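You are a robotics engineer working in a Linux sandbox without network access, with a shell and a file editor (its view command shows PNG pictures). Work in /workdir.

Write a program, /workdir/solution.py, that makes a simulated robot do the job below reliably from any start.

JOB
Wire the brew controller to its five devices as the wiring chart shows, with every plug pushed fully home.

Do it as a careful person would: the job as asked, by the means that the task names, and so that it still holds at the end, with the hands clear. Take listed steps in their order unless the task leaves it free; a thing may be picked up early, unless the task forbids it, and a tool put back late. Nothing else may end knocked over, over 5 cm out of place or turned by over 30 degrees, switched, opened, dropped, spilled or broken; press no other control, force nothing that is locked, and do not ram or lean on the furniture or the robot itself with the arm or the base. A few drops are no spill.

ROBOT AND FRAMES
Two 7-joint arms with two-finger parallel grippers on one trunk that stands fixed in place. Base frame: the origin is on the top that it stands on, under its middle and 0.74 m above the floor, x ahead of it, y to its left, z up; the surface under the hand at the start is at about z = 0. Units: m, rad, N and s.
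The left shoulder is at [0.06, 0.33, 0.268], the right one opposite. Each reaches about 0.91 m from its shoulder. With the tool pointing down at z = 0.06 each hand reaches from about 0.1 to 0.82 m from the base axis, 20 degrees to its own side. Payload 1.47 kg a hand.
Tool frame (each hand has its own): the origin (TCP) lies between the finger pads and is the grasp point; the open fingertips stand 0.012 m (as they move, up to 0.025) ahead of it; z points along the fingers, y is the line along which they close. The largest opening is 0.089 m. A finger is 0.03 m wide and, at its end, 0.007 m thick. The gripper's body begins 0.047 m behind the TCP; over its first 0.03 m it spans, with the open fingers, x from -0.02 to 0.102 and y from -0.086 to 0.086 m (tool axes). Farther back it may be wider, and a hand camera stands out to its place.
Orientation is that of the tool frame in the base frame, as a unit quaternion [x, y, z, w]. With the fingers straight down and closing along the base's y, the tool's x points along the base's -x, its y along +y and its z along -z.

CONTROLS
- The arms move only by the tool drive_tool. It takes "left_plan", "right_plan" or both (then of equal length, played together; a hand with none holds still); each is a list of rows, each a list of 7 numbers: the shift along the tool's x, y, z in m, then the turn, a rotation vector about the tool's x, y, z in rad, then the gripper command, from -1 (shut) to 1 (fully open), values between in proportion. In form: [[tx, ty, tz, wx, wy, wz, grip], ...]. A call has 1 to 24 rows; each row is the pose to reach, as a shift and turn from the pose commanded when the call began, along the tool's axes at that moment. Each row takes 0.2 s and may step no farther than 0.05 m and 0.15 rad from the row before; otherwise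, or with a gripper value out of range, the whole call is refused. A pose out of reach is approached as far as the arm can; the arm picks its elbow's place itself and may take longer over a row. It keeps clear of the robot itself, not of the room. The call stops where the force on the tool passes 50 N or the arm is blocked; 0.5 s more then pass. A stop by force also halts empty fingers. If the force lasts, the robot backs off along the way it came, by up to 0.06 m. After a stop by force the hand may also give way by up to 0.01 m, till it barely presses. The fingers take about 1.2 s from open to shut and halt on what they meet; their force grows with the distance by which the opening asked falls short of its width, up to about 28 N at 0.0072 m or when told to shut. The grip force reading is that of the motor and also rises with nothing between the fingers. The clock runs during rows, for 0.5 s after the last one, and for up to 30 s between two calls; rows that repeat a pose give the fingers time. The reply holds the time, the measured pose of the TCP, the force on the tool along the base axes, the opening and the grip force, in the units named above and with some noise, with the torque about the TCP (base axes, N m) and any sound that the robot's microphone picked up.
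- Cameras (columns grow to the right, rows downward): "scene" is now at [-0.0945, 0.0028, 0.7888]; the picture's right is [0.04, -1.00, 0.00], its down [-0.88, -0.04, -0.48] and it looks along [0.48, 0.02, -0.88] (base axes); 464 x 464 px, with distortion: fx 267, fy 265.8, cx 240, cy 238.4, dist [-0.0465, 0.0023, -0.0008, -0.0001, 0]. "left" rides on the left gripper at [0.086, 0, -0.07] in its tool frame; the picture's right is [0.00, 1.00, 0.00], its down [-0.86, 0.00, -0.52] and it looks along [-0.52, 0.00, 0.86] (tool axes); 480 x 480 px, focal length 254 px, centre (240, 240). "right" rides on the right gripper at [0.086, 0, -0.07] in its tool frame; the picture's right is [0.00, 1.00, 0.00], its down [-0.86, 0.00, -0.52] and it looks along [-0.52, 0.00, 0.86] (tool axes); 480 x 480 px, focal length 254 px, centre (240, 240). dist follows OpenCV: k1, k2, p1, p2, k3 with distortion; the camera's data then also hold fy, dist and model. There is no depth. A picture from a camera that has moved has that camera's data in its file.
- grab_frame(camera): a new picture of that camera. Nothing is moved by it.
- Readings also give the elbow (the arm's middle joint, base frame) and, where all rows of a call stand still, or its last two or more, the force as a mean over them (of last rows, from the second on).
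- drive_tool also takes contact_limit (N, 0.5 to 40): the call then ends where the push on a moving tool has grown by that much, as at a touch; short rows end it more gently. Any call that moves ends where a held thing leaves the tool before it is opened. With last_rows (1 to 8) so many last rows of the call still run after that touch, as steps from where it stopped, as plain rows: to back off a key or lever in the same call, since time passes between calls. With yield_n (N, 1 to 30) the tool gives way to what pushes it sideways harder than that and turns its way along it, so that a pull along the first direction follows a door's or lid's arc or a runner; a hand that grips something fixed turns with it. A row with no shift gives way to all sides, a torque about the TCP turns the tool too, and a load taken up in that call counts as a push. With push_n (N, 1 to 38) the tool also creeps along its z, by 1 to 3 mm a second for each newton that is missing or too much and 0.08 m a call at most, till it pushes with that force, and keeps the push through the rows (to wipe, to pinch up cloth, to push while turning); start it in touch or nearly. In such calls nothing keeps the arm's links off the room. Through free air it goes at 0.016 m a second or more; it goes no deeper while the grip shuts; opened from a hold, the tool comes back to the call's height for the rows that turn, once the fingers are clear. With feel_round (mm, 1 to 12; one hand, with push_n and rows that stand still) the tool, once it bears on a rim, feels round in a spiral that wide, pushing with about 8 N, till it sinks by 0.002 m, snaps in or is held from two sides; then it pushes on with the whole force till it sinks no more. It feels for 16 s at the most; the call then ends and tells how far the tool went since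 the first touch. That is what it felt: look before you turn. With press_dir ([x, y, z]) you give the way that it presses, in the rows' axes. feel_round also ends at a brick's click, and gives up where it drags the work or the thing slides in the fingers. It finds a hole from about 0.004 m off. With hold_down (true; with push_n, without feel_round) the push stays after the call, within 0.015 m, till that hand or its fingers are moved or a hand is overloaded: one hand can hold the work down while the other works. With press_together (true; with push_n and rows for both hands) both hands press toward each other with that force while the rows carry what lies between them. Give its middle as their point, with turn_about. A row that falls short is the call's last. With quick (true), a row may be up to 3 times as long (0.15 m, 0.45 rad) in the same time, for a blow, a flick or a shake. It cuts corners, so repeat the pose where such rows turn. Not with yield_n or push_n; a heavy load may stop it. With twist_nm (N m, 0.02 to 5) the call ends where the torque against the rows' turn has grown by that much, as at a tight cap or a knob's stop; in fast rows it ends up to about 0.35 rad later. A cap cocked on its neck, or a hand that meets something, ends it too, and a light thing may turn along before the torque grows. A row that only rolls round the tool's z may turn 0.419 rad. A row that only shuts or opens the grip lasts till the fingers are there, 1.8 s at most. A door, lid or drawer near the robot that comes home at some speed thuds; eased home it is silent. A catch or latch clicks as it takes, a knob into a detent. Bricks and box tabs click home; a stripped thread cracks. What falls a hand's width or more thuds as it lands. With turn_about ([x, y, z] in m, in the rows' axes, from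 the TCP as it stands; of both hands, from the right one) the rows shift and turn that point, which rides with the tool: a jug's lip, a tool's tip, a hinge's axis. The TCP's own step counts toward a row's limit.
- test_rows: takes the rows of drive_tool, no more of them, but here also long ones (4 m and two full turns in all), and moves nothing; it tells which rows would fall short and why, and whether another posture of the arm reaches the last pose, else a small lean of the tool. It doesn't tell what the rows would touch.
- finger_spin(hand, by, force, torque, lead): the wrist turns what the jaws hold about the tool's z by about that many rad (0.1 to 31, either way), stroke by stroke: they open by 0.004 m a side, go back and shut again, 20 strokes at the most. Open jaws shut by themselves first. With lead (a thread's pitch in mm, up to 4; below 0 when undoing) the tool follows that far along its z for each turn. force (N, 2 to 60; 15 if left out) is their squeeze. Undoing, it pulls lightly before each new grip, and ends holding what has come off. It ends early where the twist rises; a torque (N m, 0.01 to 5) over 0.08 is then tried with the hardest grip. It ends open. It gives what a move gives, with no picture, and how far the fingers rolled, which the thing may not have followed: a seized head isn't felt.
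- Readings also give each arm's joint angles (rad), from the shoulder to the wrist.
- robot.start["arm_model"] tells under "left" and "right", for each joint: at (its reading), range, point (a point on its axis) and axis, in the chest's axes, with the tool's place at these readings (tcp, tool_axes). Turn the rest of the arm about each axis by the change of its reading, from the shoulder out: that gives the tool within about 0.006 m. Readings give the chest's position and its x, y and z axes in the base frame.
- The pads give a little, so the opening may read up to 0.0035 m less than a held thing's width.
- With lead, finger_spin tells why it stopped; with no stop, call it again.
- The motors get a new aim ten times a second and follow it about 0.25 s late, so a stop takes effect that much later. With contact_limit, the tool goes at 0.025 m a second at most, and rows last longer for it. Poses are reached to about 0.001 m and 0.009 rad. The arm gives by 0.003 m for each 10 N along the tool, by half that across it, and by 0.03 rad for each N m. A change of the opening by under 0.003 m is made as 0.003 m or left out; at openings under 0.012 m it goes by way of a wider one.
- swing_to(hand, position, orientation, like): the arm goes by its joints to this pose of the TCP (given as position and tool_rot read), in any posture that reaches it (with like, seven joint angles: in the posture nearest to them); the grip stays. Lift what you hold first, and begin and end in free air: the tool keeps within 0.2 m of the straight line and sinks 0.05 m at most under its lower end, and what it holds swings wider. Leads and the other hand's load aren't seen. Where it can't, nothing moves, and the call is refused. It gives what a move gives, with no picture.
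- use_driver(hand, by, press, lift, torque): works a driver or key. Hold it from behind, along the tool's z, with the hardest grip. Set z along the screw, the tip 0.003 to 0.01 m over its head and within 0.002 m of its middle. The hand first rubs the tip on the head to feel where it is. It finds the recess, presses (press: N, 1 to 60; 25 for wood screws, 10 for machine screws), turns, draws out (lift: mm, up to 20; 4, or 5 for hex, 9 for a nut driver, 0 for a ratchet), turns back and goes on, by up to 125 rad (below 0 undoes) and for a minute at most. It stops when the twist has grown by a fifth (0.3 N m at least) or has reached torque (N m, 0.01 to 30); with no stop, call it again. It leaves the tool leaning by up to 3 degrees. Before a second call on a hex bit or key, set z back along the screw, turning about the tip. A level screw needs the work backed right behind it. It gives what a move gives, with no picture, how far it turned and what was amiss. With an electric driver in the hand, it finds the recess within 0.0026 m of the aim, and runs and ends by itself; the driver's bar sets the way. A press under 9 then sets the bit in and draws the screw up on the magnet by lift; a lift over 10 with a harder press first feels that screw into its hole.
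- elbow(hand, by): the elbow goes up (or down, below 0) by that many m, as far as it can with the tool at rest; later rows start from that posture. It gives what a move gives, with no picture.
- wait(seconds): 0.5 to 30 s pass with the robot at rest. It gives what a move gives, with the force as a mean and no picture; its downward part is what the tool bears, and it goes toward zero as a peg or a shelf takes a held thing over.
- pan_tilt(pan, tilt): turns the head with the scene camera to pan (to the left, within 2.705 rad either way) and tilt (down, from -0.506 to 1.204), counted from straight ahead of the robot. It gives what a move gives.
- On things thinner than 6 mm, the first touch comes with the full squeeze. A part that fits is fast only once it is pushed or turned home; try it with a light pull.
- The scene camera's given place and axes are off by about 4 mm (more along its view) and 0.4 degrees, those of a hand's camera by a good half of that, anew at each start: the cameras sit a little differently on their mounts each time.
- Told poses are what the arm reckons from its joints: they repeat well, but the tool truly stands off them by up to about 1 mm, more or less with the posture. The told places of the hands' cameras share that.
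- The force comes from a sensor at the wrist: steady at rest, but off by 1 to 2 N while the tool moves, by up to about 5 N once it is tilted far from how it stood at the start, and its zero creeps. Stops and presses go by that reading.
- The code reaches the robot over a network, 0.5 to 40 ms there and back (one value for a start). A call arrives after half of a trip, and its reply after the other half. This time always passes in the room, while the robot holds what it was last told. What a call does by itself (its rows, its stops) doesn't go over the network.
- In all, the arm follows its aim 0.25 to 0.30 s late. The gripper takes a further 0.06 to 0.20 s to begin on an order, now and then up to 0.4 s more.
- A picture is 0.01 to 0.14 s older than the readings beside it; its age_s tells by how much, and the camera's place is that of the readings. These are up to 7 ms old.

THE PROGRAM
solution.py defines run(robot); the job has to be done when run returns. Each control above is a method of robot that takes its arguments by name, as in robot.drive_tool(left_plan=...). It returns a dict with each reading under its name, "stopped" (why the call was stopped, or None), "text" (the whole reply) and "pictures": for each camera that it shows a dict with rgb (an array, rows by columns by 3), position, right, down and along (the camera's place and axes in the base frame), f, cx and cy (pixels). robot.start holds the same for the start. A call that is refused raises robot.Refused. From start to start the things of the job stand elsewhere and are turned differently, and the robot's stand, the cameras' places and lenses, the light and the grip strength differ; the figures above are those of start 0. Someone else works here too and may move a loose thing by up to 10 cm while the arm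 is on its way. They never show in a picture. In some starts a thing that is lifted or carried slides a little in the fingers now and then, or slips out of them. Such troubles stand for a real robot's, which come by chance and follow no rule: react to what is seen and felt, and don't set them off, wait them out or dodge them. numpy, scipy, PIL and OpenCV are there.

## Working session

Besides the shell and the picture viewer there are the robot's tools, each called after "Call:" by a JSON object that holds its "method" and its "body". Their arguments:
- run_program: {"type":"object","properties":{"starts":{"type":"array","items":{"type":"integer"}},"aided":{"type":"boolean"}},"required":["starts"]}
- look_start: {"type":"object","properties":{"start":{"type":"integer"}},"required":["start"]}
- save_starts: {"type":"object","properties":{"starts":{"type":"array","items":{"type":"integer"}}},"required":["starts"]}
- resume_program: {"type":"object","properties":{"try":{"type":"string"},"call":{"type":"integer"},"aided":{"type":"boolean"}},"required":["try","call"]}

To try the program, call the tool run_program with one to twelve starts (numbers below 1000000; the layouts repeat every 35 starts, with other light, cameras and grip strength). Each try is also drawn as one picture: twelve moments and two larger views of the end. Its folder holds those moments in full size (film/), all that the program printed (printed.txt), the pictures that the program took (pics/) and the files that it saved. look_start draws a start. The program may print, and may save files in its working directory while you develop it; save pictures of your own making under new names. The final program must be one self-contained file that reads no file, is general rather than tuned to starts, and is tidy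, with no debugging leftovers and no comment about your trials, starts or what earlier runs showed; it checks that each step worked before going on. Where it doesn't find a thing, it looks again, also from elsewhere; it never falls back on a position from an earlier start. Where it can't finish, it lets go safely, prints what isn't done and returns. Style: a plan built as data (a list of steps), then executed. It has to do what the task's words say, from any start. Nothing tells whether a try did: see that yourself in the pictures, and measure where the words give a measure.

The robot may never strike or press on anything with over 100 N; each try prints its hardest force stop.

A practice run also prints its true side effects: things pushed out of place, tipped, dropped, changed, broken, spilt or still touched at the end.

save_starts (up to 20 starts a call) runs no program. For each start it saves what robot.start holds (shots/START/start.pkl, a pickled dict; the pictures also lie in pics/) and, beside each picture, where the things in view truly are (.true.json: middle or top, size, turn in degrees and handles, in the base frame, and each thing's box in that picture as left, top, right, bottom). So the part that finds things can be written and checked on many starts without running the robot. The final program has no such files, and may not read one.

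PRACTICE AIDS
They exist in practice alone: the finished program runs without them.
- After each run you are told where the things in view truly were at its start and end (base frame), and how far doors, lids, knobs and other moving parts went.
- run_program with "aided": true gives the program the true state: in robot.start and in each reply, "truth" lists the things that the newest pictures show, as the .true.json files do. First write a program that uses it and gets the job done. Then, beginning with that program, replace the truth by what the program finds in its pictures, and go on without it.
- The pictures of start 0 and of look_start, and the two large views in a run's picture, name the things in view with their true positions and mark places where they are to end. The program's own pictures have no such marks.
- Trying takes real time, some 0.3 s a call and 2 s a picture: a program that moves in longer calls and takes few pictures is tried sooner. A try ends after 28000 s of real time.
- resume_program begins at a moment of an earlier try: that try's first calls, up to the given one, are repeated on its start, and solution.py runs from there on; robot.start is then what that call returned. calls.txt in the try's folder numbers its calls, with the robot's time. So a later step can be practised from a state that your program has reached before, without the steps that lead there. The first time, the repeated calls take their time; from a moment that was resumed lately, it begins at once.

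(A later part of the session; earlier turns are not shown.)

```bash
cd /workdir && cat parts/20_board.py parts/25_holes.py parts/30_table.py
```

```text
# ---------------------------------------------------------------- finding the board

# Patches of the board's look: x from, x to, y middle, width, height, colour.
BOARD_LOOK = [
    (0.004, 0.080, 0.290, 0.054, 0.065, (45, 40, 36)),
    (0.002, 0.008, 0.178, 0.088, 0.064, (45, 72, 52)),
    (0.004, 0.086, 0.222, 0.004, 0.064, (45, 72, 52)),
    (0.004, 0.086, 0.134, 0.004, 0.064, (45, 72, 52)),
    (0.022, 0.074, 0.178, 0.054, 0.067, (120, 112, 105)),
    (0.003, 0.012, 0.000, 0.184, 0.073, (215, 205, 190)),
    (0.014, 0.066, 0.070, 0.044, 0.073, (215, 205, 190)),
    (0.014, 0.066, -0.070, 0.044, 0.073, (215, 205, 190)),
    (0.019, 0.045, 0.000, 0.082, 0.073, (34, 34, 30)),
    (0.012, 0.054, -0.152, 0.040, 0.070, (55, 50, 45)),
    (0.003, 0.020, -0.232, 0.042, 0.065, (195, 145, 25)),
    (0.003, 0.050, -0.302, 0.042, 0.065, (35, 58, 90)),
    (-0.030, -0.015, 0.000, 0.660, 0.000, (135, 92, 50)),
    (0.020, 0.060, 0.375, 0.030, 0.000, (150, 105, 58)),
    (0.020, 0.060, -0.400, 0.030, 0.000, (150, 105, 58)),
]


def board_match(views, poses):
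    """How well the board's look fits the pictures (-1 to 1), for each (x, y, yaw)."""
    points, colours = [], []
    for x0, x1, y, width, z, colour in BOARD_LOOK:
        along = np.linspace(x0, x1, 1 + int((x1 - x0) / 0.012 + 0.5))
        across = y + np.linspace(-0.5, 0.5, 2 + int(width / 0.015)) * width
        points.append(mesh(along, across, z).reshape(-1, 3))
        colours += [colour] * len(points[-1])
    points, model = np.concatenate(points), tones(colours) * (1, 2, 1.5)
    x, y, yaw = poses.T[:, :, None]
    world = np.stack([x + np.cos(yaw) * points[:, 0] - np.sin(yaw) * points[:, 1],
                      y + np.sin(yaw) * points[:, 0] + np.cos(yaw) * points[:, 1],
                      0 * x + points[:, 2]], -1)
    total, weight = 0.0, 0.5
    for view in views:
        pixels = view.project(world)
        seen = view.shows(pixels)[..., None]
        count = seen.sum(1, keepdims=True) + 1e-6
        a, b = [(v - (v * seen).sum(1, keepdims=True) / count) * seen
                for v in (tones(view.sample(pixels)) * (1, 2, 1.5), model[None])]
        share = count[:, 0, 0] / len(points)
        total += share * (a * b).sum((1, 2)) / np.sqrt((a * a).sum((1, 2)) * (b * b).sum((1, 2)) + 1e-6)
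        weight += share
    return total / weight


def find_board(views):
    """The board's frame, to a few millimetres, and the quality of the match."""
    poses = mesh(np.arange(0.3, 0.7, 0.016), np.arange(-0.32, 0.32, 0.016), np.arange(-0.24, 0.25, 0.08))
    poses = poses.reshape(-1, 3)
    for step in (0.008, 0.003, 0.001, 0.0):
        match = np.concatenate([board_match(views, part) for part in np.array_split(poses, 1 + len(poses) // 500)])
        best = poses[match.argmax()]
        near = np.arange(-3, 4) * step
        poses = best + mesh(near, near, 4 * near).reshape(-1, 3)
    return placed(best[0], best[1], 0.0, best[2]), match.max()


def socket_pose(board, socket):
    return board @ placed(0.0, SOCKETS[socket][0], SOCKET_Z)


def find_hole(view, board, socket, reach=0.009):
    """The pixel of a socket's hole, sought round the place where it should show, or None."""
    def ticks(half):
        return np.arange(-round(half / step), round(half / step) + 1) * step

    step, mouth, kind = 0.00025, socket_pose(board, socket), KINDS[SOCKETS[socket][1]]
    half = np.array(kind.hole) / 2
    spots = np.abs(mesh(ticks(half[0] + 0.003), ticks(half[1] + 0.003)))
    outside = (spots - half).max(-1) if kind.flat else np.linalg.norm(spots, axis=-1) - half[0]
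    template = np.tanh(outside / 0.0008).astype(np.float32)
    points = mouth.at(mesh(0, ticks(half[0] + 0.003 + reach), ticks(half[1] + 0.003 + reach))[0])
    patch = tones(view.sample(view.project(points), method=cv2.INTER_CUBIC).clip(0))[..., 0]
    match = cv2.matchTemplate(patch, template, cv2.TM_CCOEFF_NORMED)
    peak = np.array(np.unravel_index(match.argmax(), match.shape))
    if match.max() < 0.7 or np.any(peak == 0) or np.any(peak + 1 == match.shape):
        return None
    peak = np.array(ndimage.center_of_mass(np.maximum(match - match.max() + 0.05, 0)))
    pixel = view.project(mouth.at([0, *((peak - (len(match) - 1) / 2) * step)]))
    return pixel if view.shows(pixel, 12) and np.linalg.norm(mouth.p - view.eye.p) < 0.3 else None


def fit_board(views, board):
    """The board's frame and the errors of the hand cameras' mounts that together explain the holes seen."""
    sides = sorted({view.side for view in views})
    sightings = [(view, socket, find_hole(view, board, socket)) for view in views for socket in SOCKETS]
    sightings = [sighting for sighting in sightings if sighting[2] is not None]

    def unpack(x):
        return board @ placed(x[0], x[1], x[2], x[3]), dict(zip(sides, x[4:].reshape(-1, 6)))

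    def misses(x):
        frame, mounts = unpack(x)
        for view in views:
            view.remount(mounts[view.side])
        return np.array([view.project(socket_pose(frame, socket).p) - pixel for view, socket, pixel in sightings])

    spread = np.r_[0.02, 0.02, 0.0004, 0.05, np.tile([0.002, 0.002, 0.003, 0.004, 0.004, 0.004], len(sides))]
    fit = least_squares(lambda x: np.r_[misses(x).ravel() / 0.6, x / spread], 0 * spread,
                        x_scale=spread, loss="soft_l1", f_scale=2.0)
    good = np.linalg.norm(misses(fit.x), axis=1) < 2 if sightings else []
    return *unpack(fit.x), {(view.side, socket) for (view, socket, _), ok in zip(sightings, good) if ok}


# ---------------------------------------------------------------- seeing the leads

@dataclass(eq=False)
class Plug:
    """A plug as seen: the middle of its body's front and its cord's course, in the board's frame."""
    colour: str
    pose: Pose
    score: float
    cord: np.ndarray

    @property
    def middle(self):
        return self.pose.at((-BODY / 2, 0, 0))


def outline(kind, lean=(0.0, 0.0)):
    """Points round the middle of a plug, weighted up inside it and down outside; `lean` is its top's offset."""
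    points = mesh(np.arange(-0.024, 0.022, 0.001), np.arange(-0.016, 0.0161, 0.001)).reshape(-1, 2)
    x, y = points[:, 0], np.abs(points[:, 1])
    outside = np.maximum(x, y - 0.0035)
    for share in (-0.5, 0.25, 1.0):
        beyond = np.abs(points - share * np.asarray(lean)) - (BODY / 2, kind.width / 2)
        outside = np.minimum(outside, beyond.max(-1))
    used = (outside < 0.004) & ~((x > 0) & (outside > 0) & (y < kind.tip_width / 2 + 0.001))
    weights = (-np.tanh(outside / 0.001) * np.where(y < 0.003, 0.3, 1.0))[used]
    return points[used], weights / weights.clip(0).sum()


class TopView:
    """A level plane over the table as a map of lead colours, put together from hand pictures."""
    CELL, CORNER, SIZE = 0.001, np.array([-0.36, -0.48]), (410, 920)

    def __init__(self, views, board, z=PLUG_Z):
        self.z, self.board = z, board
        self.cells = mesh(*[c + self.CELL * np.arange(n) for c, n in zip(self.CORNER, self.SIZE)], z)[:, :, 0]
        self.slant = np.full((*self.SIZE, 2), 9, np.float32)
        self.contrast = np.zeros((*self.SIZE, 3), np.float32)
        for view in views:
            self.add(view)

    def add(self, view, overrule=False):
        """Takes in a picture where it looks down more steeply than those before, or wherever it is steep enough."""
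        eye, pixels = self.board.local(view.eye.p), view.project(self.board.at(self.cells))
        x, y = self.cells[..., 0], self.cells[..., 1]
        plate = (x > -0.001) & (y > PLATE[2]) & (y < PLATE[3])
        seen = view.shows(pixels) & (pixels[..., 1] < FINGER_ROW) & ~plate
        slant = (self.cells[..., :2] - eye[:2]) / (eye[2] - self.z)
        steepness = np.linalg.norm(slant, axis=-1)
        better = seen & (steepness < (0.8 if overrule else np.linalg.norm(self.slant, axis=-1)))
        if better.any():
            self.contrast[better] = self.against_table(tones(view.sample(pixels)), seen, steepness < 0.8)[better]
            self.slant[better] = slant[better]
        self.seen = self.slant[..., 0] < 9
        self.shares = self.sort_colours(cv2.GaussianBlur(self.contrast, (0, 0), 0.7))

    @staticmethod
    def against_table(picture, seen, near):
        """The tones less those of the bare table close by, as brightness, hue and fullness of colour."""
        contrast = picture - np.median(picture[seen & near] if (seen & near).any() else picture[seen], 0)
        light, redness, warmth = np.moveaxis(contrast, -1, 0)
        contrast = np.dstack([light, redness - 0.5 * warmth, warmth + 0.3 * light])
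        bare = seen & np.all(np.abs(contrast[..., 1:]) < (0.09, 0.22), -1) & (warmth > -0.26)
        weight = cv2.erode(bare.astype(np.uint8), np.ones((3, 3))).astype(np.float32)[..., None]
        blurred = cv2.GaussianBlur(np.dstack([contrast * weight, weight]), (0, 0), 9)
        return contrast - blurred[..., :3] / (blurred[..., 3:] + 0.01)

    @staticmethod
    def sort_colours(contrast):
        """For each lead colour, the share of each cell that shows it."""
        def share(strength, least):
            return ramp(strength / np.maximum(cv2.dilate(strength, np.ones((7, 7))), least), 0.3, 0.85)

        light, hue, full = np.moveaxis(contrast, -1, 0)
        blue = cv2.dilate(ramp(-full - 0.25 * np.abs(light), 0.58, 0.72), np.ones((5, 5)))
        return {"red": share(hue, 0.42),
                "yellow": share(np.minimum(-2 * hue, full), 0.5),
                "blue": share(-full, 1.0) * blue,
                "black": share(-full, 0.42) * ramp(-light, -0.02, 0.1) * (1 - blue),
                "white": share(np.minimum(light, 0.4 * light - 1.3 * full), 0.45) * (1 - blue)}

    def read(self, layer, points):
        cells = (np.asarray(points)[..., :2] - self.CORNER) / self.CELL
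        return ndimage.map_coordinates(layer, np.moveaxis(cells, -1, 0), order=1, output=np.float32)

    def slant_at(self, point):
        """How far a thing seems shifted in the map for each metre that it lies above the plane."""
        cell = np.clip((point[:2] - self.CORNER) / self.CELL, 0, np.array(self.SIZE) - 1).astype(int)
        return self.slant[tuple(cell)] * self.seen[tuple(cell)]

    def best_fit(self, colour, shape, poses):
        """Of the given (x, y, yaw), the one where an outline covers its colour best, and how well."""
        (points, weights), poses = shape, poses.reshape(-1, 3)
        x, y, yaw = poses.T[:, :, None]
        spots = np.stack([x + np.cos(yaw) * points[:, 0] - np.sin(yaw) * points[:, 1],
                          y + np.sin(yaw) * points[:, 0] + np.cos(yaw) * points[:, 1]], -1)
        scores = self.read(self.shares[colour], spots) @ weights
        return poses[scores.argmax()], scores.max()

    def fit_plug(self, colour, middle):
        """The plug that best explains a blob of a lead's colour; its cord tells which way round it lies."""
        kind, near, options = kind_of(colour), np.arange(-2, 3), []
        poses = (*middle, 0) + mesh(0.003 * near, 0.003 * near, np.arange(24) * np.pi / 12)
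        rough = self.best_fit(colour, outline(kind), poses)[0]
        for best in (rough, rough + (0, 0, np.pi)):
            shape = outline(kind, PLUG_Z * self.slant_at(middle) @ heading(best[2])[:2, :2])
            for step in (0.002, 0.0008, 0.0003):
                best, score = self.best_fit(colour, shape, best + step * mesh(near, near, 40 * near))
            pose = placed(best[0], best[1], self.z, best[2]) @ placed(BODY / 2, 0, 0)
            cord = self.trace_cord(colour, pose.at((-BODY - NECK, 0, 0))[:2], pose.yaw + np.pi)
            options.append(Plug(colour, pose, score, cord))
        return max(options, key=lambda plug: plug.score + 0.02 * min(len(plug.cord), 10))

    def trace_cord(self, colour, here, way, most=45):
        """Points 4 mm apart along a cord, for as far as it can be followed."""
        layer, course, hidden = cv2.GaussianBlur(self.shares[colour], (0, 0), 1.2), [], 0
        while len(course) < most and hidden < 6:
            bends = np.linspace(-0.45, 0.45, 19)
            rays = np.stack([np.cos(way + bends), np.sin(way + bends)], -1)
            seen = self.read(layer, here + rays[:, None] * np.array([0.004, 0.008, 0.012, 0.016])[:, None])
            best = (seen @ (0.4, 0.3, 0.2, 0.1) - 0.2 * np.abs(bends)).argmax()
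            here, way = here + 0.004 * rays[best], way + bends[best]
            hidden = 0 if seen[best, 0] > 0.35 else hidden + 1
            course.append(here)
        return np.array(course[:len(course) - hidden]).reshape(-1, 2)

    def plugs(self, colour, seated=()):
        """The loose plugs of a colour, the likeliest first, given the sockets that hold one already."""
        blobs = cv2.GaussianBlur(self.shares[colour], (0, 0), 4)
        peaks = np.argwhere((blobs > 0.45) & (blobs == ndimage.maximum_filter(blobs, 15)))
        peaks = sorted(peaks, key=lambda peak: -blobs[tuple(peak)])[:14]
        found = [self.fit_plug(colour, self.CORNER + self.CELL * peak) for peak in peaks]
        raised = [np.array([-BODY / 2, SOCKETS[socket][0]]) for socket in seated]
        kept, taken = [], [point + (SOCKET_Z - self.z) * self.slant_at(point) for point in raised]
        for plug in sorted(found, key=lambda plug: -plug.score):
            apart = all(np.linalg.norm(plug.middle[:2] - other) > 0.0115 for other in taken)
            if apart and plug.score > 0.42 and len(plug.cord) >= 3:
                kept, taken = kept + [plug], taken + [plug.middle[:2]]
        return kept[:2 - len(seated)]

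    def seat_gap(self, colour, socket):
        """How far a plug stands out of its socket, or None where there is none; for a map at the sockets' height."""
        middle = np.array([-BODY / 2, SOCKETS[socket][0], 0.0])
        points, weights = outline(kind_of(colour), PLUG_Z * self.slant_at(middle))
        rear = points[:, 0] < 0
        poses = middle + mesh(np.arange(-0.014, 0.004, 0.0005), np.arange(-0.002, 0.0021, 0.0005), 0)
        best, score = self.best_fit(colour, (points[rear], weights[rear] / weights[rear].clip(0).sum()), poses)
        return (middle[0] - best[0] if score > 0.4 else None), score
```

```bash
cd /workdir && cat parts/40_holds.py parts/50_chain.py parts/55_arm.py
```

```text
# ---------------------------------------------------------------- where to take a lead, and where to lay it

@dataclass(eq=False)
class Hold:
    """A place to take a lead by, in the board's frame; `back` is its distance behind the hold on the body."""
    plug: Plug
    hand: Pose
    width: float
    back: float = 0.0
    backwards: bool = False
    clutter: dict = field(default_factory=dict)

    @property
    def opening(self):
        return self.width + FINGER_PLAY

    @property
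    def lookout(self):
        """The hand's pose above the hold from which its camera sees both the hold and the plug."""
        return self.hand.at_height(0.135 + 1.4 * self.back)


def hand_room(hand, opening, seated):
    """The room that an upright hand leaves to the fixtures and to the plugs in the sockets."""
    parts = [(-0.015, 0.015, opening / 2 + 0.007, -FINGERTIP), (-0.008, 0.008, opening / 2 + 0.014, -0.015)]
    points = np.concatenate([mesh(np.linspace(x0, x1, 7), np.linspace(-half, half, 11), z).reshape(-1, 3)
                             for x0, x1, half, z in parts + HAND_PARTS])
    x, y, z = hand.at(points).T
    plugs = [(-BODY - NECK - 0.01, 0.0, SOCKETS[socket][0] - 0.009, SOCKETS[socket][0] + 0.009, SOCKET_Z + PLUG_Z)
             for socket in seated]
    return min(np.max([x0 - x, x - x1, y0 - y, y - y1, z - top], 0).min() for x0, x1, y0, y1, top in FIXTURES + plugs)


def clutter(top, hold):
    """For each lead, how much of it is in the way of the fingers; a cord across the hold counts about 1."""
    spots = mesh(np.arange(-0.017, 0.0221, 0.001), np.arange(-0.025, 0.0251, 0.001), 0).reshape(-1, 3)
    spots = spots[np.abs(spots[:, 1]) < hold.opening / 2 + 0.009]
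    beside = np.abs(spots[:, 1]) > hold.width / 2 + 0.004
    alike = {"white": "black", "black": "white"}.get(hold.plug.colour)
    points = hold.hand.at(spots)
    on_plug = np.all(np.abs(hold.plug.pose.local(points)[:, :2] + (BODY / 2, 0)) < (0.026, 0.012), -1)
    return {colour: top.read(layer, points[beside & ~on_plug if colour in (hold.plug.colour, alike) else ...]).sum()
            / 120 for colour, layer in top.shares.items()}


def holds_of(top, plug):
    """The hold on a plug's body first, then those along its cord, and each with the hand turned round."""
    holds = [Hold(plug, plug.pose @ placed(*GRIP), kind_of(plug.colour).width)]
    course = np.vstack([plug.pose.at([(-BODY - NECK + x, 0, 0) for x in (0.004, 0.0)])[:, :2], plug.cord])
    for index in range(3, min(len(course) - 3, 26), 2):
        span = course[index - 3:index + 4]
        ahead = span[0] - span[-1]
        hand = placed(*span.mean(0), FINGERTIP - 0.001, np.arctan2(ahead[1], ahead[0]))
        holds.append(Hold(plug, hand, CORD_WIDTH + 0.001, BODY + NECK + GRIP[0] + 0.004 * (index - 1)))
    for hold in holds:
        hold.clutter = clutter(top, hold)
    half_turn = placed(0, 0, 0, np.pi)
    return holds + [Hold(plug, hold.hand @ half_turn, hold.width, hold.back, True, hold.clutter) for hold in holds]


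def free_place(top, hold, seated):
    """The hand's pose that lays a held plug on bare table close by, within its cord's reach."""
    others = sum(layer for colour, layer in top.shares.items() if colour != hold.plug.colour)
    along = np.vstack([hold.plug.pose.at(mesh(np.arange(-0.035, 0.015, 0.004), 0, 0)[:, 0, 0])[:, :2],
                       hold.plug.cord[:25]])
    moving = np.ones(top.SIZE, np.uint8)
    for row, column in ((along - top.CORNER) / top.CELL).astype(int):
        cv2.circle(moving, (column, row), 12, 0, -1)
    bare = top.seen & (others + top.shares[hold.plug.colour] * moving < 0.4)
    room = ndimage.distance_transform_edt(bare) * top.CELL
    yaw = np.copysign(1.3, hold.plug.pose.yaw) if hold.backwards else 0.0
    ahead = heading(yaw)[:, 0]
    fronts = mesh(np.arange(-0.22, -0.044, 0.005), np.arange(-0.34, 0.315, 0.005), hold.hand.p[2]).reshape(-1, 3)
    hands = fronts + (GRIP[0] - hold.back) * ahead
    clear = np.min([top.read(room, fronts + x * ahead) for x in (0.005, -0.015, -0.035)], 0)
    far = np.linalg.norm((fronts - hold.plug.pose.p)[:, :2], axis=1)
    cost = 80 * np.maximum(0.032 - clear, 0) + 5 * np.abs(far - 0.035) + 8 * np.maximum(fronts[:, 0] + 0.06, 0)
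    cost += 40 * np.maximum(0.26 - top.board.at(hands)[:, 0], 0)
    for socket in seated:
        spare = CORD_LENGTH - hold.back - 0.13 - np.linalg.norm(hands[:, :2] - (0, SOCKETS[socket][0]), axis=1)
        cost += 40 * np.maximum(-spare, 0) * (socket in WIRING[hold.plug.colour])
    for index in np.argsort(cost):
        hand = placed(*hands[index], yaw + np.pi * hold.backwards)
        if hand_room(hand, hold.opening, seated) > 0.01:
            return hand


# ---------------------------------------------------------------- the plan

@dataclass(eq=False)
class Step:
    """One plug of a lead that is to go into one socket."""
    colour: str
    socket: str
    plug: Plug = None
    tries: int = 0
    failed_holds: list = field(default_factory=list)


def drape(first, second):
    """The likely course of a cord between two plugs."""
    t = np.linspace(0, 1, 40)[:, None]
    weights = np.hstack([(1 - t) ** 3, 3 * t * (1 - t) ** 2, 3 * t * t * (1 - t), t ** 3])
    for reach in np.arange(0.02, 0.3, 0.01):
        ends = [end.at([(0, 0, 0), (-BODY - NECK - reach, 0, 0)])[:, :2] for end in (first, second)]
        course = weights @ np.vstack([ends[0], ends[1][::-1]])
        if np.linalg.norm(np.diff(course, axis=0), axis=1).sum() > CORD_LENGTH + BODY:
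            break
    return course


def easiest_order(steps, top):
    """The steps in the order that leaves each plug least covered by cords when its turn comes."""
    leads = {colour: frozenset(step for step in steps if step.colour == colour) for colour in WIRING}
    lying = {step: holds_of(top, step.plug)[0].clutter for step in steps}

    @lru_cache(None)
    def course(colour, left):
        loose = {step.socket: step.plug.pose for step in left}
        return drape(*[loose.get(socket) or placed(0, SOCKETS[socket][0], 0) for socket in WIRING[colour]])

    @lru_cache(None)
    def cover(step, colour, left):
        if left == leads[colour]:
            return min(lying[step][colour], 1.0)
        cord, drag = course(colour, left), 0.0
        if colour == step.colour:
            drag = 5 * max(np.linalg.norm(cord[0] - cord[-1]) - 0.15, 0)
            cord = cord[15:] if step.socket == WIRING[colour][0] else cord[:-15]
        near = np.interp(np.linalg.norm(cord - step.plug.middle[:2], axis=1).min(), (0.02, 0.06), (1, 0))
        return drag + near * np.interp(step.plug.middle[0], (-0.12, -0.06), (0.8, 1.5))

    @lru_cache(None)
    def best(left):
        options = []
        for step in (step for step in steps if step in left):
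            cost, order = best(left - {step})
            cost = 0.97 * cost + sum(cover(step, colour, left & leads[colour]) for colour in WIRING)
            options.append((cost + 0.1 * len(left) * len(step.failed_holds), [step] + order))
        return min(options, key=lambda option: option[0], default=(0.0, []))

    return best(frozenset(steps))[1]


# ---------------------------------------------------------------- postures

class Chain:
    """An arm's joints, to foresee which posture a move will lead to."""

    def __init__(self, start, side):
        model, chest = start["arm_model"][side], np.array(start["chest position"])
        self.zero = np.array(model["at"])
        self.points = np.array(model["point"]) + chest
        self.axes = np.array([unit(np.array(a)) for a in model["axis"]])
        self.tool = Pose(model["tcp"] + chest, Rotation.from_matrix(np.array(model["tool_axes"]).T).as_matrix() @ DOWN)
        self.low, self.high = (np.array(model["range"]) + (0.03, -0.03)).T
        self.sense = self.axes[0, 2]

    def forward(self, q):
        """The tool's pose, and a point and the direction of each joint's axis."""
        rot, shift, points, axes = np.eye(3), np.zeros(3), [], []
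        for point, axis, angle in zip(self.points, self.axes, q - self.zero):
            points.append(rot @ point + shift)
            axes.append(rot @ axis)
            rot = rot @ turn(axis, angle)
            shift = points[-1] - rot @ point
        return Pose(shift, rot) @ self.tool, np.array(points), np.array(axes)

    def linearise(self, q, goal):
        tool, points, axes = self.forward(q)
        error = np.r_[goal.p - tool.p, rotvec(goal.rot @ tool.rot.T)]
        return np.vstack([np.cross(axes, tool.p - points).T, axes.T]), error

    def solve(self, q, goal, limited=True):
        """The posture nearest to q that reaches the goal, or None."""
        for _ in range(40):
            jac, error = self.linearise(q, goal)
            if np.abs(error).max() < 3e-4:
                return q
            free = np.ones(7)
            for _ in range(2):
                step = free * (jac.T @ np.linalg.solve((jac * free) @ jac.T + 1e-5 * np.eye(6), error))
                stuck = ((q <= self.low) & (step < 0)) | ((q >= self.high) & (step > 0))
                if not (limited and stuck.any()):
                    break
                free[stuck] = 0
            q = q + step * min(1.0, 0.3 / (np.abs(step).max() + 1e-9))
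            if limited:
                q = np.clip(q, self.low, self.high)
        return None

    def trace(self, q, poses):
        """The postures along straight moves through the poses, or None."""
        trail, here = [q], self.forward(q)[0]
        for goal in poses:
            far, angle = here.distance(goal)
            for share in np.linspace(0, 1, 2 + int(max(far / 0.04, angle / 0.15)))[1:]:
                q = self.solve(q, here.towards(goal, share))
                if q is None or np.abs(q - trail[-1]).max() > 0.7:
                    return None
                trail.append(q)
            here = goal
        return trail

    def postures(self, goal):
        """Elbow-up postures that reach the goal: the wrist either way round, the elbow leaning more or less."""
        way = goal.p - self.points[0]
        towards = self.sense * np.arctan2(way[1], way[0])
        found = []
        for seed in ([towards, 0.1, 0, 2.3, 0, 0.7, np.pi], [towards, 0.5, 0, 1.7, np.pi, -0.9, 0]):
            middle = self.solve(np.array(seed), goal, limited=False)
            if middle is not None:
                found += [middle] + self.leanings(middle, goal, 1) + self.leanings(middle, goal, -1)
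        found = [np.r_[wrap(q[:3]), q[3], wrap(q[4:])] for q in found]
        return [q for q in found if np.all((q > self.low) & (q < self.high))]

    def leanings(self, q, goal, sign):
        """Postures met while the elbow swings to one side and the tool stays."""
        found, way = [], sign * np.eye(7)[0]
        first = last = self.forward(q)[1][3]
        for _ in range(30):
            null = np.linalg.svd(self.linearise(q, goal)[0])[2][-1]
            way = null * np.sign(null @ way)
            q = self.solve(q + 0.15 * way, goal, limited=False)
            if q is None:
                break
            elbow = self.forward(q)[1][3]
            if np.linalg.norm(elbow - first) > 0.18:
                break
            if np.linalg.norm(elbow - last) > 0.02:
                found.append(q)
                last = elbow
        return found

    def clearance(self, q, board):
        """Room between the arm's widest parts and the side wall."""
        tool, points, axes = self.forward(q)
        parts = [points[3] - 0.09 * self.sense * axes[3], points[5] - 0.07 * self.sense * axes[5],
                 points[6], *tool.at([(-0.07, 0, 0.08), (0, 0.04, 0.02), (0, -0.04, 0.02)])]
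        return board.local(parts)[:, 1].min() - WALL_Y - 0.057

    def swings_clear(self, postures, board):
        """Whether swings through the postures keep off the wall and above all that is on the table."""
        least = min(0.012, self.clearance(postures[0], board) - 0.002)
        for here, there in zip(postures, postures[1:]):
            for q in np.linspace(here, there, 3 + int(np.abs(there - here).max() / 0.15))[1:-1]:
                x, _, z = board.local(self.forward(q)[0].at(HAND_CORNERS)).T
                if self.clearance(q, board) < least or np.any(z < np.interp(x, *SKYLINE)):
                    return False
        return True

    def strain(self, trail, board):
        """What speaks against a run of postures; infinite where it can't be done."""
        if trail is None:
            return np.inf
        q = np.array(trail)
        room = min(self.clearance(posture, board) for posture in q)
        if room < 0.015 or q[:, 3].min() < 0.75 or (len(q) > 1 and np.abs(q[:, 5]).min() < 0.15):
            return np.inf
        lean = max(0.0, 0.5 - self.forward(q[-1])[1][3, 2])
        across = max(self.sense * self.forward(posture)[0].p[1] for posture in (q[0], q[-1]))
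        return (30 * max(0.0, 0.06 - room) + 1.5 * max(0.0, 1.4 - q[:, 3].min()) + 3 * lean
                + 4 * max(0.0, np.abs(q[:, [4, 6]]).max() - 2.85) + 0.3 * (q[0, 5] < 0)
                + 15 * max(0.0, across - 0.1) + 0.3 * across
                + 0.05 * np.abs(q[:, 2]).max() + 0.1 * np.abs(np.diff(q[:, :3], axis=0)).sum())


# ---------------------------------------------------------------- moving an arm

class Setback(Exception):
    """A step went wrong and has to be tried anew."""


class Arm:
    def __init__(self, robot, side):
        self.robot, self.side = robot, side
        self.chain = Chain(robot.start, side)
        self.rest = np.array(REST[side])
        self.mount = np.zeros(6)
        self.opening = WIDEST
        self.heard = []
        self.take(robot.start)

    def take(self, reply):
        """Keeps the readings of a reply and tells why the call was stopped, if it was."""
        def reading(name):
            return np.array(reply[f"{self.side}_{name}"], float)

        self.pose = Pose(reading("position"), Rotation.from_quat(reading("tool_rot")).as_matrix() @ DOWN)
        self.force, self.torque = reading("ft_force"), reading("torque")
        self.gap, self.joints = float(reading("finger_gap")), reading("joint angles")
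        self.heard += [line for line in reply["text"].splitlines() if "heard" in line]
        return reply["stopped"]

    def look(self):
        reply = self.robot.grab_frame(camera=self.side)
        return View(reply["pictures"][self.side], self.side, self.pose, self.mount)

    def drive(self, poses, **options):
        grip = float(np.clip(2 * self.opening / WIDEST - 1, -1, 1))
        steps = [self.pose.inverse() @ pose for pose in poses]
        rows = [[*(DOWN @ step.p).tolist(), *(DOWN @ rotvec(step.rot)).tolist(), grip] for step in steps]
        return self.take(self.robot.drive_tool(**{f"{self.side}_plan": rows}, **options))

    def glide(self, goal, speed=0.15, **options):
        """A straight move that starts and ends gently."""
        far, angle = self.pose.distance(goal)
        count = 1 + int(max(far / (0.2 * speed), angle / 0.09))
        if count > 22:
            return self.glide(self.pose.towards(goal, 0.5), speed, **options) or self.glide(goal, speed, **options)
        shares = np.arange(1, count + 1) / count
        return self.drive([self.pose.towards(goal, s * s * (3 - 2 * s)) for s in shares], **options)

    def move(self, goal, speed=0.15, within=0.003):
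        """Goes through free air and corrects what is left over."""
        for _ in range(4):
            if self.glide(goal, speed):
                raise Setback("the hand met something on its way")
            far, angle = self.pose.distance(goal)
            if far < within and angle < 10 * within:
                return
        if far > within + 0.003 or angle > 0.04:
            raise Setback("the hand falls short of its goal")

    def creep(self, goal, limit=5.0):
        """Goes slowly where something may be in the way, and gives up at a touch or a tug."""
        stop = self.glide(goal, 0.08, contact_limit=limit)
        if stop or self.pose.distance(goal)[0] > 0.005:
            raise Setback(stop or "the hand falls short of its goal")

    def fingers(self, opening):
        self.opening = opening
        self.drive([self.pose] * 2)

    def swing(self, goal):
        """Goes by the joints to a posture, in parts so short that the way is the foreseen one."""
        for q in np.linspace(self.joints, goal, 2 + int(np.abs(goal - self.joints).max() / 1.3))[1:]:
            pose = self.chain.forward(q)[0]
            try:
                reply = self.robot.swing_to(hand=self.side, position=pose.p.tolist(), like=q.tolist(),
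                                            orientation=Rotation.from_matrix(pose.rot @ DOWN).as_quat().tolist())
            except self.robot.Refused as refusal:
                raise Setback(str(refusal)) from None
            if self.take(reply):
                raise Setback("the arm met something in a swing")

    def route(self, goal, board):
        """Postures that lead clear of the room to the given one, or None."""
        def raised(q):
            return np.r_[RAISED, q[4], np.copysign(1.3, q[5]), q[6]]

        tucked = self.joints + (-0.5, 0, 0.5, 0, 0, 0, 0)
        for first in ([], [tucked], [raised(self.joints)]):
            for last in ([goal], [raised(goal), goal]):
                if self.chain.swings_clear([self.joints, *first, *last], board):
                    return first + last
        return None

    def best_route(self, poses, board):
        """The easiest way to the first pose from which straight moves lead through the others, and its cost."""
        options = [(self.chain.strain(self.chain.trace(q, poses[1:]), board)
                    + 0.03 * np.abs(q - self.joints).sum(), q) for q in self.chain.postures(poses[0])]
        for cost, q in sorted(options, key=lambda option: option[0]):
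            route = self.route(q, board) if cost < np.inf else None
            if route:
                return cost, route
        return np.inf, None

    def follow(self, route):
        if route is None:
            raise Setback("there is no clear way for the arm")
        for q in route:
            self.swing(q)

    def rise(self, board):
        """Goes straight up to the height from which the arm may swing."""
        if self.pose.p[2] < CARRY_Z - 0.005:
            self.glide(self.pose.at_height(CARRY_Z), 0.08, contact_limit=10)
        if self.pose.p[2] < SWING_Z - 0.01:
            self.glide(self.pose.at_height(SWING_Z))

    def retire(self, board):
        if np.abs(self.joints - self.rest).max() > 0.15:
            self.rise(board)
            self.follow(self.route(self.rest, board))
```

```bash
cd /workdir && cat parts/70_job.py devparts/recorder.py
```

```text
# ---------------------------------------------------------------- doing the job

# Places along the board and turns of the hand from which the sockets' holes are looked at.
HOLE_VIEWS = [("left", 0.23, 0.2), ("left", 0.04, -0.35), ("left", 0.04, 0.45),
              ("right", -0.23, -0.3), ("right", -0.04, 0.3), ("right", -0.04, -0.45)]


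@dataclass
class Move:
    """How an arm gets to a hold, and where it lays the plug down; with no place, the plug goes into its socket."""
    arm: Arm
    route: list
    hold: Hold
    place: Pose


def lifted(hand):
    """The pose to which a hand rises from the table: back from the board, and high enough to turn."""
    return Pose(np.array([min(hand.p[0] - 0.015, -0.06), hand.p[1], CARRY_Z]), hand.rot)


def way_down(hold, place):
    """A slanting way down, which lays the plug out ahead of the hold."""
    ahead = place @ placed(-hold.back if hold.backwards else hold.back, 0, 0)
    return [Pose(np.array([min(ahead.p[0], -0.06), ahead.p[1], CARRY_Z]), place.rot), place]


def way_in(socket, tip):
    """The hand's poses above the socket, before it and with the plug home; `tip` is the plug's end in the hand."""
    length = KINDS[SOCKETS[socket][1]].tip
    above, before, home = [placed(x, SOCKETS[socket][0], SOCKET_Z) @ tip.inverse() for x in (-0.022, -0.007, length)]
    return [above.at_height(CARRY_Z), before, home]


class Bench:
    """The two arms, and what is known of the board and the leads."""

    def __init__(self, robot):
        self.robot = robot
        self.arms = {side: Arm(robot, side) for side in ("left", "right")}
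        self.busy = "left"
        self.board = self.top = self.views = None
        self.seated = []

    # ---- looking

    def use(self, side):
        """An arm to work with, once the other is out of its way."""
        self.arms["right" if side == "left" else "left"].retire(self.board)
        self.busy = side
        return self.arms[side]

    def view_from(self, side, pose):
        arm = self.use(side)
        arm.follow(arm.best_route([self.board @ pose], self.board)[1])
        arm.drive([arm.pose])
        return arm.look()

    def find_sockets(self):
        self.board, match = find_board([View(picture) for picture in self.robot.start["pictures"].values()])
        self.robot.tag = 'holes'  # DEV
        views = [self.view_from(side, placed(0, y, 0, yaw) @ placed(-0.045, 0, 0.115, 0, 0.3))
                 for side, y, yaw in HOLE_VIEWS]
        self.board, mounts, holes = fit_board(views, self.board)
        say('board', match, self.board.p, self.board.yaw, len(holes))  # DEV
        for side, arm in self.arms.items():
            arm.mount = mounts[side]

    def survey(self):
        """Maps the table from above."""
        self.robot.tag = 'survey'  # DEV
        first, sign = self.busy, 1 if self.busy == "left" else -1
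        stations = [(first, 0.25 * sign), (first, 0.0), ("right" if first == "left" else "left", -0.25 * sign)]
        self.views = [self.view_from(side, placed(-0.03, y, 0.24, 0, -0.25)) for side, y in stations]
        self.top = TopView(self.views, self.board)

    def loose_plugs(self, colour):
        return self.top.plugs(colour, [socket for socket in WIRING[colour] if socket in self.seated])

    def match_plugs(self, plan):
        """Gives each step the plug on its socket's side, where one is seen."""
        for colour in WIRING:
            steps = sorted((step for step in plan if step.colour == colour), key=lambda s: -SOCKETS[s.socket][0])
            plugs = sorted(self.loose_plugs(colour), key=lambda plug: -plug.middle[1]) if steps else []
            for step, plug in zip(steps, plugs + [None, None]):
                step.plug = plug

    # ---- choosing

    def choose(self, step):
        """The best way on for a step: straight into the socket, or to a free place first."""
        options = []
        for hold in holds_of(self.top, step.plug):
            if hand_room(hold.hand, hold.opening, self.seated) > 0.002:
                failures = sum(hold.hand.distance(hand)[0] < 0.008 for hand in step.failed_holds)
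                mess = sum(hold.clutter.values()) + failures
                options.append((1 + 0.7 * step.tries + 2 * mess + 8 * hold.back + hold.backwards, hold, True))
                if not hold.back and not hold.backwards:
                    options.append((6 * mess, hold, False))
        best, least = None, np.inf
        for cost, hold, shift in sorted(options, key=lambda option: option[0]):
            if cost + 0.5 > least:
                break
            place = free_place(self.top, hold, self.seated) if shift else None
            tip = placed(*GRIP).inverse() @ placed(kind_of(step.colour).tip, 0, 0)
            way = [hold.lookout.at_height(max(hold.lookout.p[2], SWING_Z)), hold.hand, lifted(hold.hand),
                   *(way_down(hold, place) if shift else way_in(step.socket, tip))]
            for arm in self.arms.values():
                strain, route = arm.best_route([self.board @ pose for pose in way], self.board)
                if cost + strain < least:
                    best, least = Move(arm, route, hold, place), cost + strain
        if best is None:
            raise Setback("no hand can get at the plug")
        say('  choose', self.robot.n, best.arm.side, 'cost', round(least, 2), 'back', round(best.hold.back, 3), best.hold.backwards, {c: round(float(v), 2) for c, v in best.hold.clutter.items() if v > 0.03}, 'to', best.place and np.round(best.place.p[:2], 3).tolist())  # DEV
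        return best

    def approach(self, step):
        """Brings a hand over the plug, and settles on a move by what its camera sees from there."""
        move = self.choose(step)
        for _ in range(3):
            arm, aim = self.use(move.arm.side), move.hold
            arm.rise(self.board)
            arm.follow(move.route)
            arm.opening = aim.opening
            arm.move(self.board @ aim.lookout)
            arm.fingers(aim.opening)
            self.robot.tag = 'close ' + step.colour  # DEV
            self.top.add(arm.look(), overrule=True)
            plugs = [plug for plug in self.loose_plugs(step.colour)
                     if np.linalg.norm(plug.middle - step.plug.middle) < 0.02]
            if not plugs:
                raise Setback("the plug is no longer where it was seen")
            step.plug = min(plugs, key=lambda plug: np.linalg.norm(plug.middle - step.plug.middle))
            dev_error(self, step.plug)  # DEV
            move = self.choose(step)
            far, angle = aim.hand.distance(move.hold.hand)
            if move.arm is arm and far < 0.02 and angle < 0.3 and move.route[-1][5] * arm.joints[5] > 0:
                return move
        raise Setback("the pictures disagree on where to take the lead")

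    # ---- handling

    def take(self, arm, hold):
        """Closes the fingers on a hold and lifts it; tells where the plug's front sits in the hand."""
        self.robot.tag = 'take'  # DEV
        arm.opening = hold.opening
        arm.move(self.board @ hold.hand.at_height(CARRY_Z + 0.02), within=0.001)
        arm.fingers(hold.opening)
        if arm.glide(self.board @ hold.hand, 0.04, contact_limit=4):
            arm.drive([arm.pose.shifted(0.001 * UP)])
        hand = self.board.inverse() @ arm.pose
        if hand.distance(hold.hand)[0] > 0.006:
            raise Setback("the fingers can't get down round the lead")
        arm.fingers(0)
        say('  gap', arm.gap, hold.hand.local(hand.p))  # DEV
        least, most = (0.002, 0.0105) if hold.back else (0.0117, 0.019)
        if not least < arm.gap < most:
            raise Setback("the fingers don't hold the lead as they should")
        arm.creep(arm.pose.shifted(0.012 * UP))
        arm.creep(self.board @ lifted(hand))
        height = PLUG_Z if kind_of(hold.plug.colour).flat else arm.gap / 2
        return Pose(hand.rot.T @ (0, 0, height - hand.p[2]) - (GRIP[0], 0, 0), hand.rot.T @ heading(hand.yaw))

    def lay_down(self, arm, hold, place):
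        self.robot.tag = 'lay'  # DEV
        above, below = way_down(hold, place)
        try:
            arm.creep(self.board @ above)
        except Setback:
            below = (self.board.inverse() @ arm.pose).at_height(hold.hand.p[2])
        arm.glide(self.board @ below.shifted(0.002 * UP), 0.06, contact_limit=4)

    def insert(self, arm, step, front):
        """Brings the held plug into its socket and pushes until it has snapped in and goes no deeper."""
        kind, mouth = kind_of(step.colour), socket_pose(self.board, step.socket)
        tip = front @ placed(kind.tip, 0, 0)
        above, before, home = [self.board @ pose for pose in way_in(step.socket, tip)]
        self.robot.tag = 'carry'  # DEV
        arm.creep(above)
        arm.creep(before)
        arm.move(before, 0.05, within=0.0003)
        self.robot.tag = 'ready ' + step.colour; arm.look(); self.robot.tag = 'push'  # DEV
        zero, arm.heard = (arm.force, arm.torque), []
        arm.glide(home, 0.012, contact_limit=3)
        dev_state(arm, mouth, tip, zero, 'touch')  # DEV
        if mouth.local(arm.pose.at(tip.p))[0] < kind.tip - 0.007:
            arm.drive([arm.pose] * 3, feel_round=4, push_n=8, press_dir=[-1, 0, 0])
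            dev_state(arm, mouth, tip, zero, 'felt')  # DEV
        if mouth.local(arm.pose.at(tip.p))[0] < 0.002 or not self.push(arm, mouth, tip, zero):
            arm.glide(arm.pose.shifted(before.p - home.p), 0.03)
            raise Setback("the plug doesn't go home")

    @staticmethod
    def push(arm, mouth, tip, zero):
        """Pushes on, giving way sideways and to a plug that sits tilted; tells whether the plug snapped in."""
        def load():
            force, torque = (arm.force - zero[0]) @ mouth.rot, (arm.torque - zero[1]) @ mouth.rot
            return force, torque + np.cross(mouth.local(arm.pose.p) - (0.003, 0, 0), force)

        pivot, tilt, snapped = tip @ placed(-0.008, 0, 0), 0.0, False
        for _ in range(20):
            start, (force, moment) = mouth.local(arm.pose.at(pivot.p)), load()
            if abs(moment[1]) > 0.1 and not snapped:
                tilt = np.clip(tilt - np.copysign(0.04, moment[1]), -0.08, 0.32)
            aim = start + (0.002, *np.clip(0.00015 * force[1:], -0.001, 0.001))
            arm.drive([mouth @ placed(*aim, 0, tilt) @ pivot.inverse()])
            gain, push = mouth.local(arm.pose.at(pivot.p))[0] - start[0], -load()[0][0]
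            snapped = any("snap" in sound for sound in arm.heard)
            if push > HARDEST_PUSH or (snapped and push > FIRM_PUSH and gain < 0.0004):
                break
            if mouth.local(arm.pose.p)[0] > -0.016:
                break
        dev_state(arm, mouth, tip, zero, 'pushed')  # DEV
        for _ in range(4):
            if np.linalg.norm(arm.force - zero[0]) > 2.5:
                arm.drive([arm.pose.shifted(0.00022 * (arm.force - zero[0]))])
        return snapped

    def let_go(self, arm, opening):
        self.robot.tag = 'letgo'  # DEV
        arm.fingers(opening)
        arm.rise(self.board)

    def carry_out(self, step):
        """One try at a step; tells whether the plug is home, rather than just shifted."""
        move = self.approach(step)
        arm, hold = move.arm, move.hold
        try:
            front = self.take(arm, hold)
            if move.place:
                self.lay_down(arm, hold, move.place)
            else:
                self.insert(arm, step, front)
        except Setback:
            step.failed_holds.append(hold.hand)
            if arm.opening == 0 and arm.gap > 0.002 and arm.pose.p[2] > 0.04:
                arm.glide(self.board @ lifted(self.board.inverse() @ arm.pose), 0.08, contact_limit=8)
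                self.lay_down(arm, hold, free_place(self.top, hold, self.seated))
            raise
        finally:
            self.let_go(arm, hold.opening - 0.002)
        return move.place is None


def run(robot):
    bench = Bench(robot)
    plan = [Step(colour, socket) for colour, sockets in WIRING.items() for socket in sockets]
    bench.find_sockets()
    while plan:
        bench.survey()
        bench.match_plugs(plan)
        ready = [step for step in plan if step.plug and step.tries < MOST_TRIES]
        if not ready:
            break
        step = easiest_order(ready, bench.top)[0]
        say('==', robot.n, step.colour, step.socket, step.plug.pose.p[:2], round(step.plug.pose.yaw, 2), 'unseen', [s.socket for s in plan if not s.plug])  # DEV
        try:
            if bench.carry_out(step):
                bench.seated.append(step.socket)
                plan.remove(step)
                say('SEATED', robot.n, bench.seated)  # DEV
        except Setback as setback:
            print(f"{step.colour} lead to {step.socket}: {setback}")
        step.tries += 1
    top = None
    bench.survey()
    top = TopView(bench.views, bench.board, SOCKET_Z)
    say('seat', *[(c[:3], *[v and round(float(v), 4) for v in top.seat_gap(c, s)]) for c in WIRING for s in WIRING[c]])  # DEV
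    for arm in bench.arms.values():
        arm.retire(bench.board)
    for step in plan:
        print(f"Not done: the {step.colour} lead is not in {step.socket}.")
import pickle, time, traceback
class Recorder:
    """dev only"""
    def __init__(s, robot):
        s._r=robot; s.start=robot.start; s.Refused=robot.Refused; s.log=[]; s.n=0; s.truth=robot.start.get('truth'); s.tag=''
        s.last=robot.start
    def __getattr__(s,name):
        f=getattr(s._r,name)
        def call(**kw):
            try: r=f(**kw)
            except s._r.Refused as e:
                s.log.append((s.n,name,kw,{'refused':str(e)},s.tag)); raise
            s.n+=1; s.last=r
            if r.get('truth'): s.truth=r['truth']
            s.log.append((s.n,name,kw,r,s.tag))
            return r
        return call
    def save(s):
        import cv2, numpy as np
        out=[]
        for n,name,kw,r,tag in [(0,'start',{},s.start,'')]+s.log:
            r=dict(r)
            if r.get('pictures'):
                r['pictures']={c:dict(p,rgb=cv2.imencode('.png',np.asarray(p['rgb'],np.uint8))[1]) for c,p in r['pictures'].items()}
            out.append((n,name,kw,r,tag))
        pickle.dump(out,open('log.pkl','wb'))
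def recorded(fn):
    def run(robot):
        R=Recorder(robot)
        try: fn(R)
        except Exception: print(traceback.format_exc())
        finally: R.save()
    return run
def dev_error(bench,plug):
    T=[t for t in (bench.robot.truth or []) if t['name']==plug.colour+' plug']
    if not T: return
    k=kind_of(plug.colour)
    Q=[bench.board.inverse()@placed(*t['centre'],np.radians(t['yaw']+90))@placed(t['size'][2]/2-k.tip,0,0) for t in T]
    q=min(Q,key=lambda q:np.linalg.norm(q.p-plug.pose.p))
    say('  seen',plug.colour,round(float(plug.score),2),'err',np.round(q.local(plug.pose.p)*1000,1),round(float(np.degrees(wrap(plug.pose.yaw-q.yaw)))))
def dev_state(arm,mouth,tip,zero,w):
    say('  ',w,np.round(mouth.local(arm.pose.at(tip.p))*1000,1),np.round(np.degrees(rotvec(arm.pose.rot@tip.rot@mouth.rot.T)),1),np.round(arm.force-zero[0],1),arm.heard[-1:] or '')
def say(*a):
    open('dev.txt','a').write(' '.join(str(np.round(x,4).tolist() if isinstance(x,np.ndarray) else round(float(x),4) if isinstance(x,(float,np.floating)) else x) for x in a).replace('np.float64','').replace('np.float32','')+'\n')
def print(*a):
    import builtins
    say('PRINT',*a); builtins.print(*a)
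```

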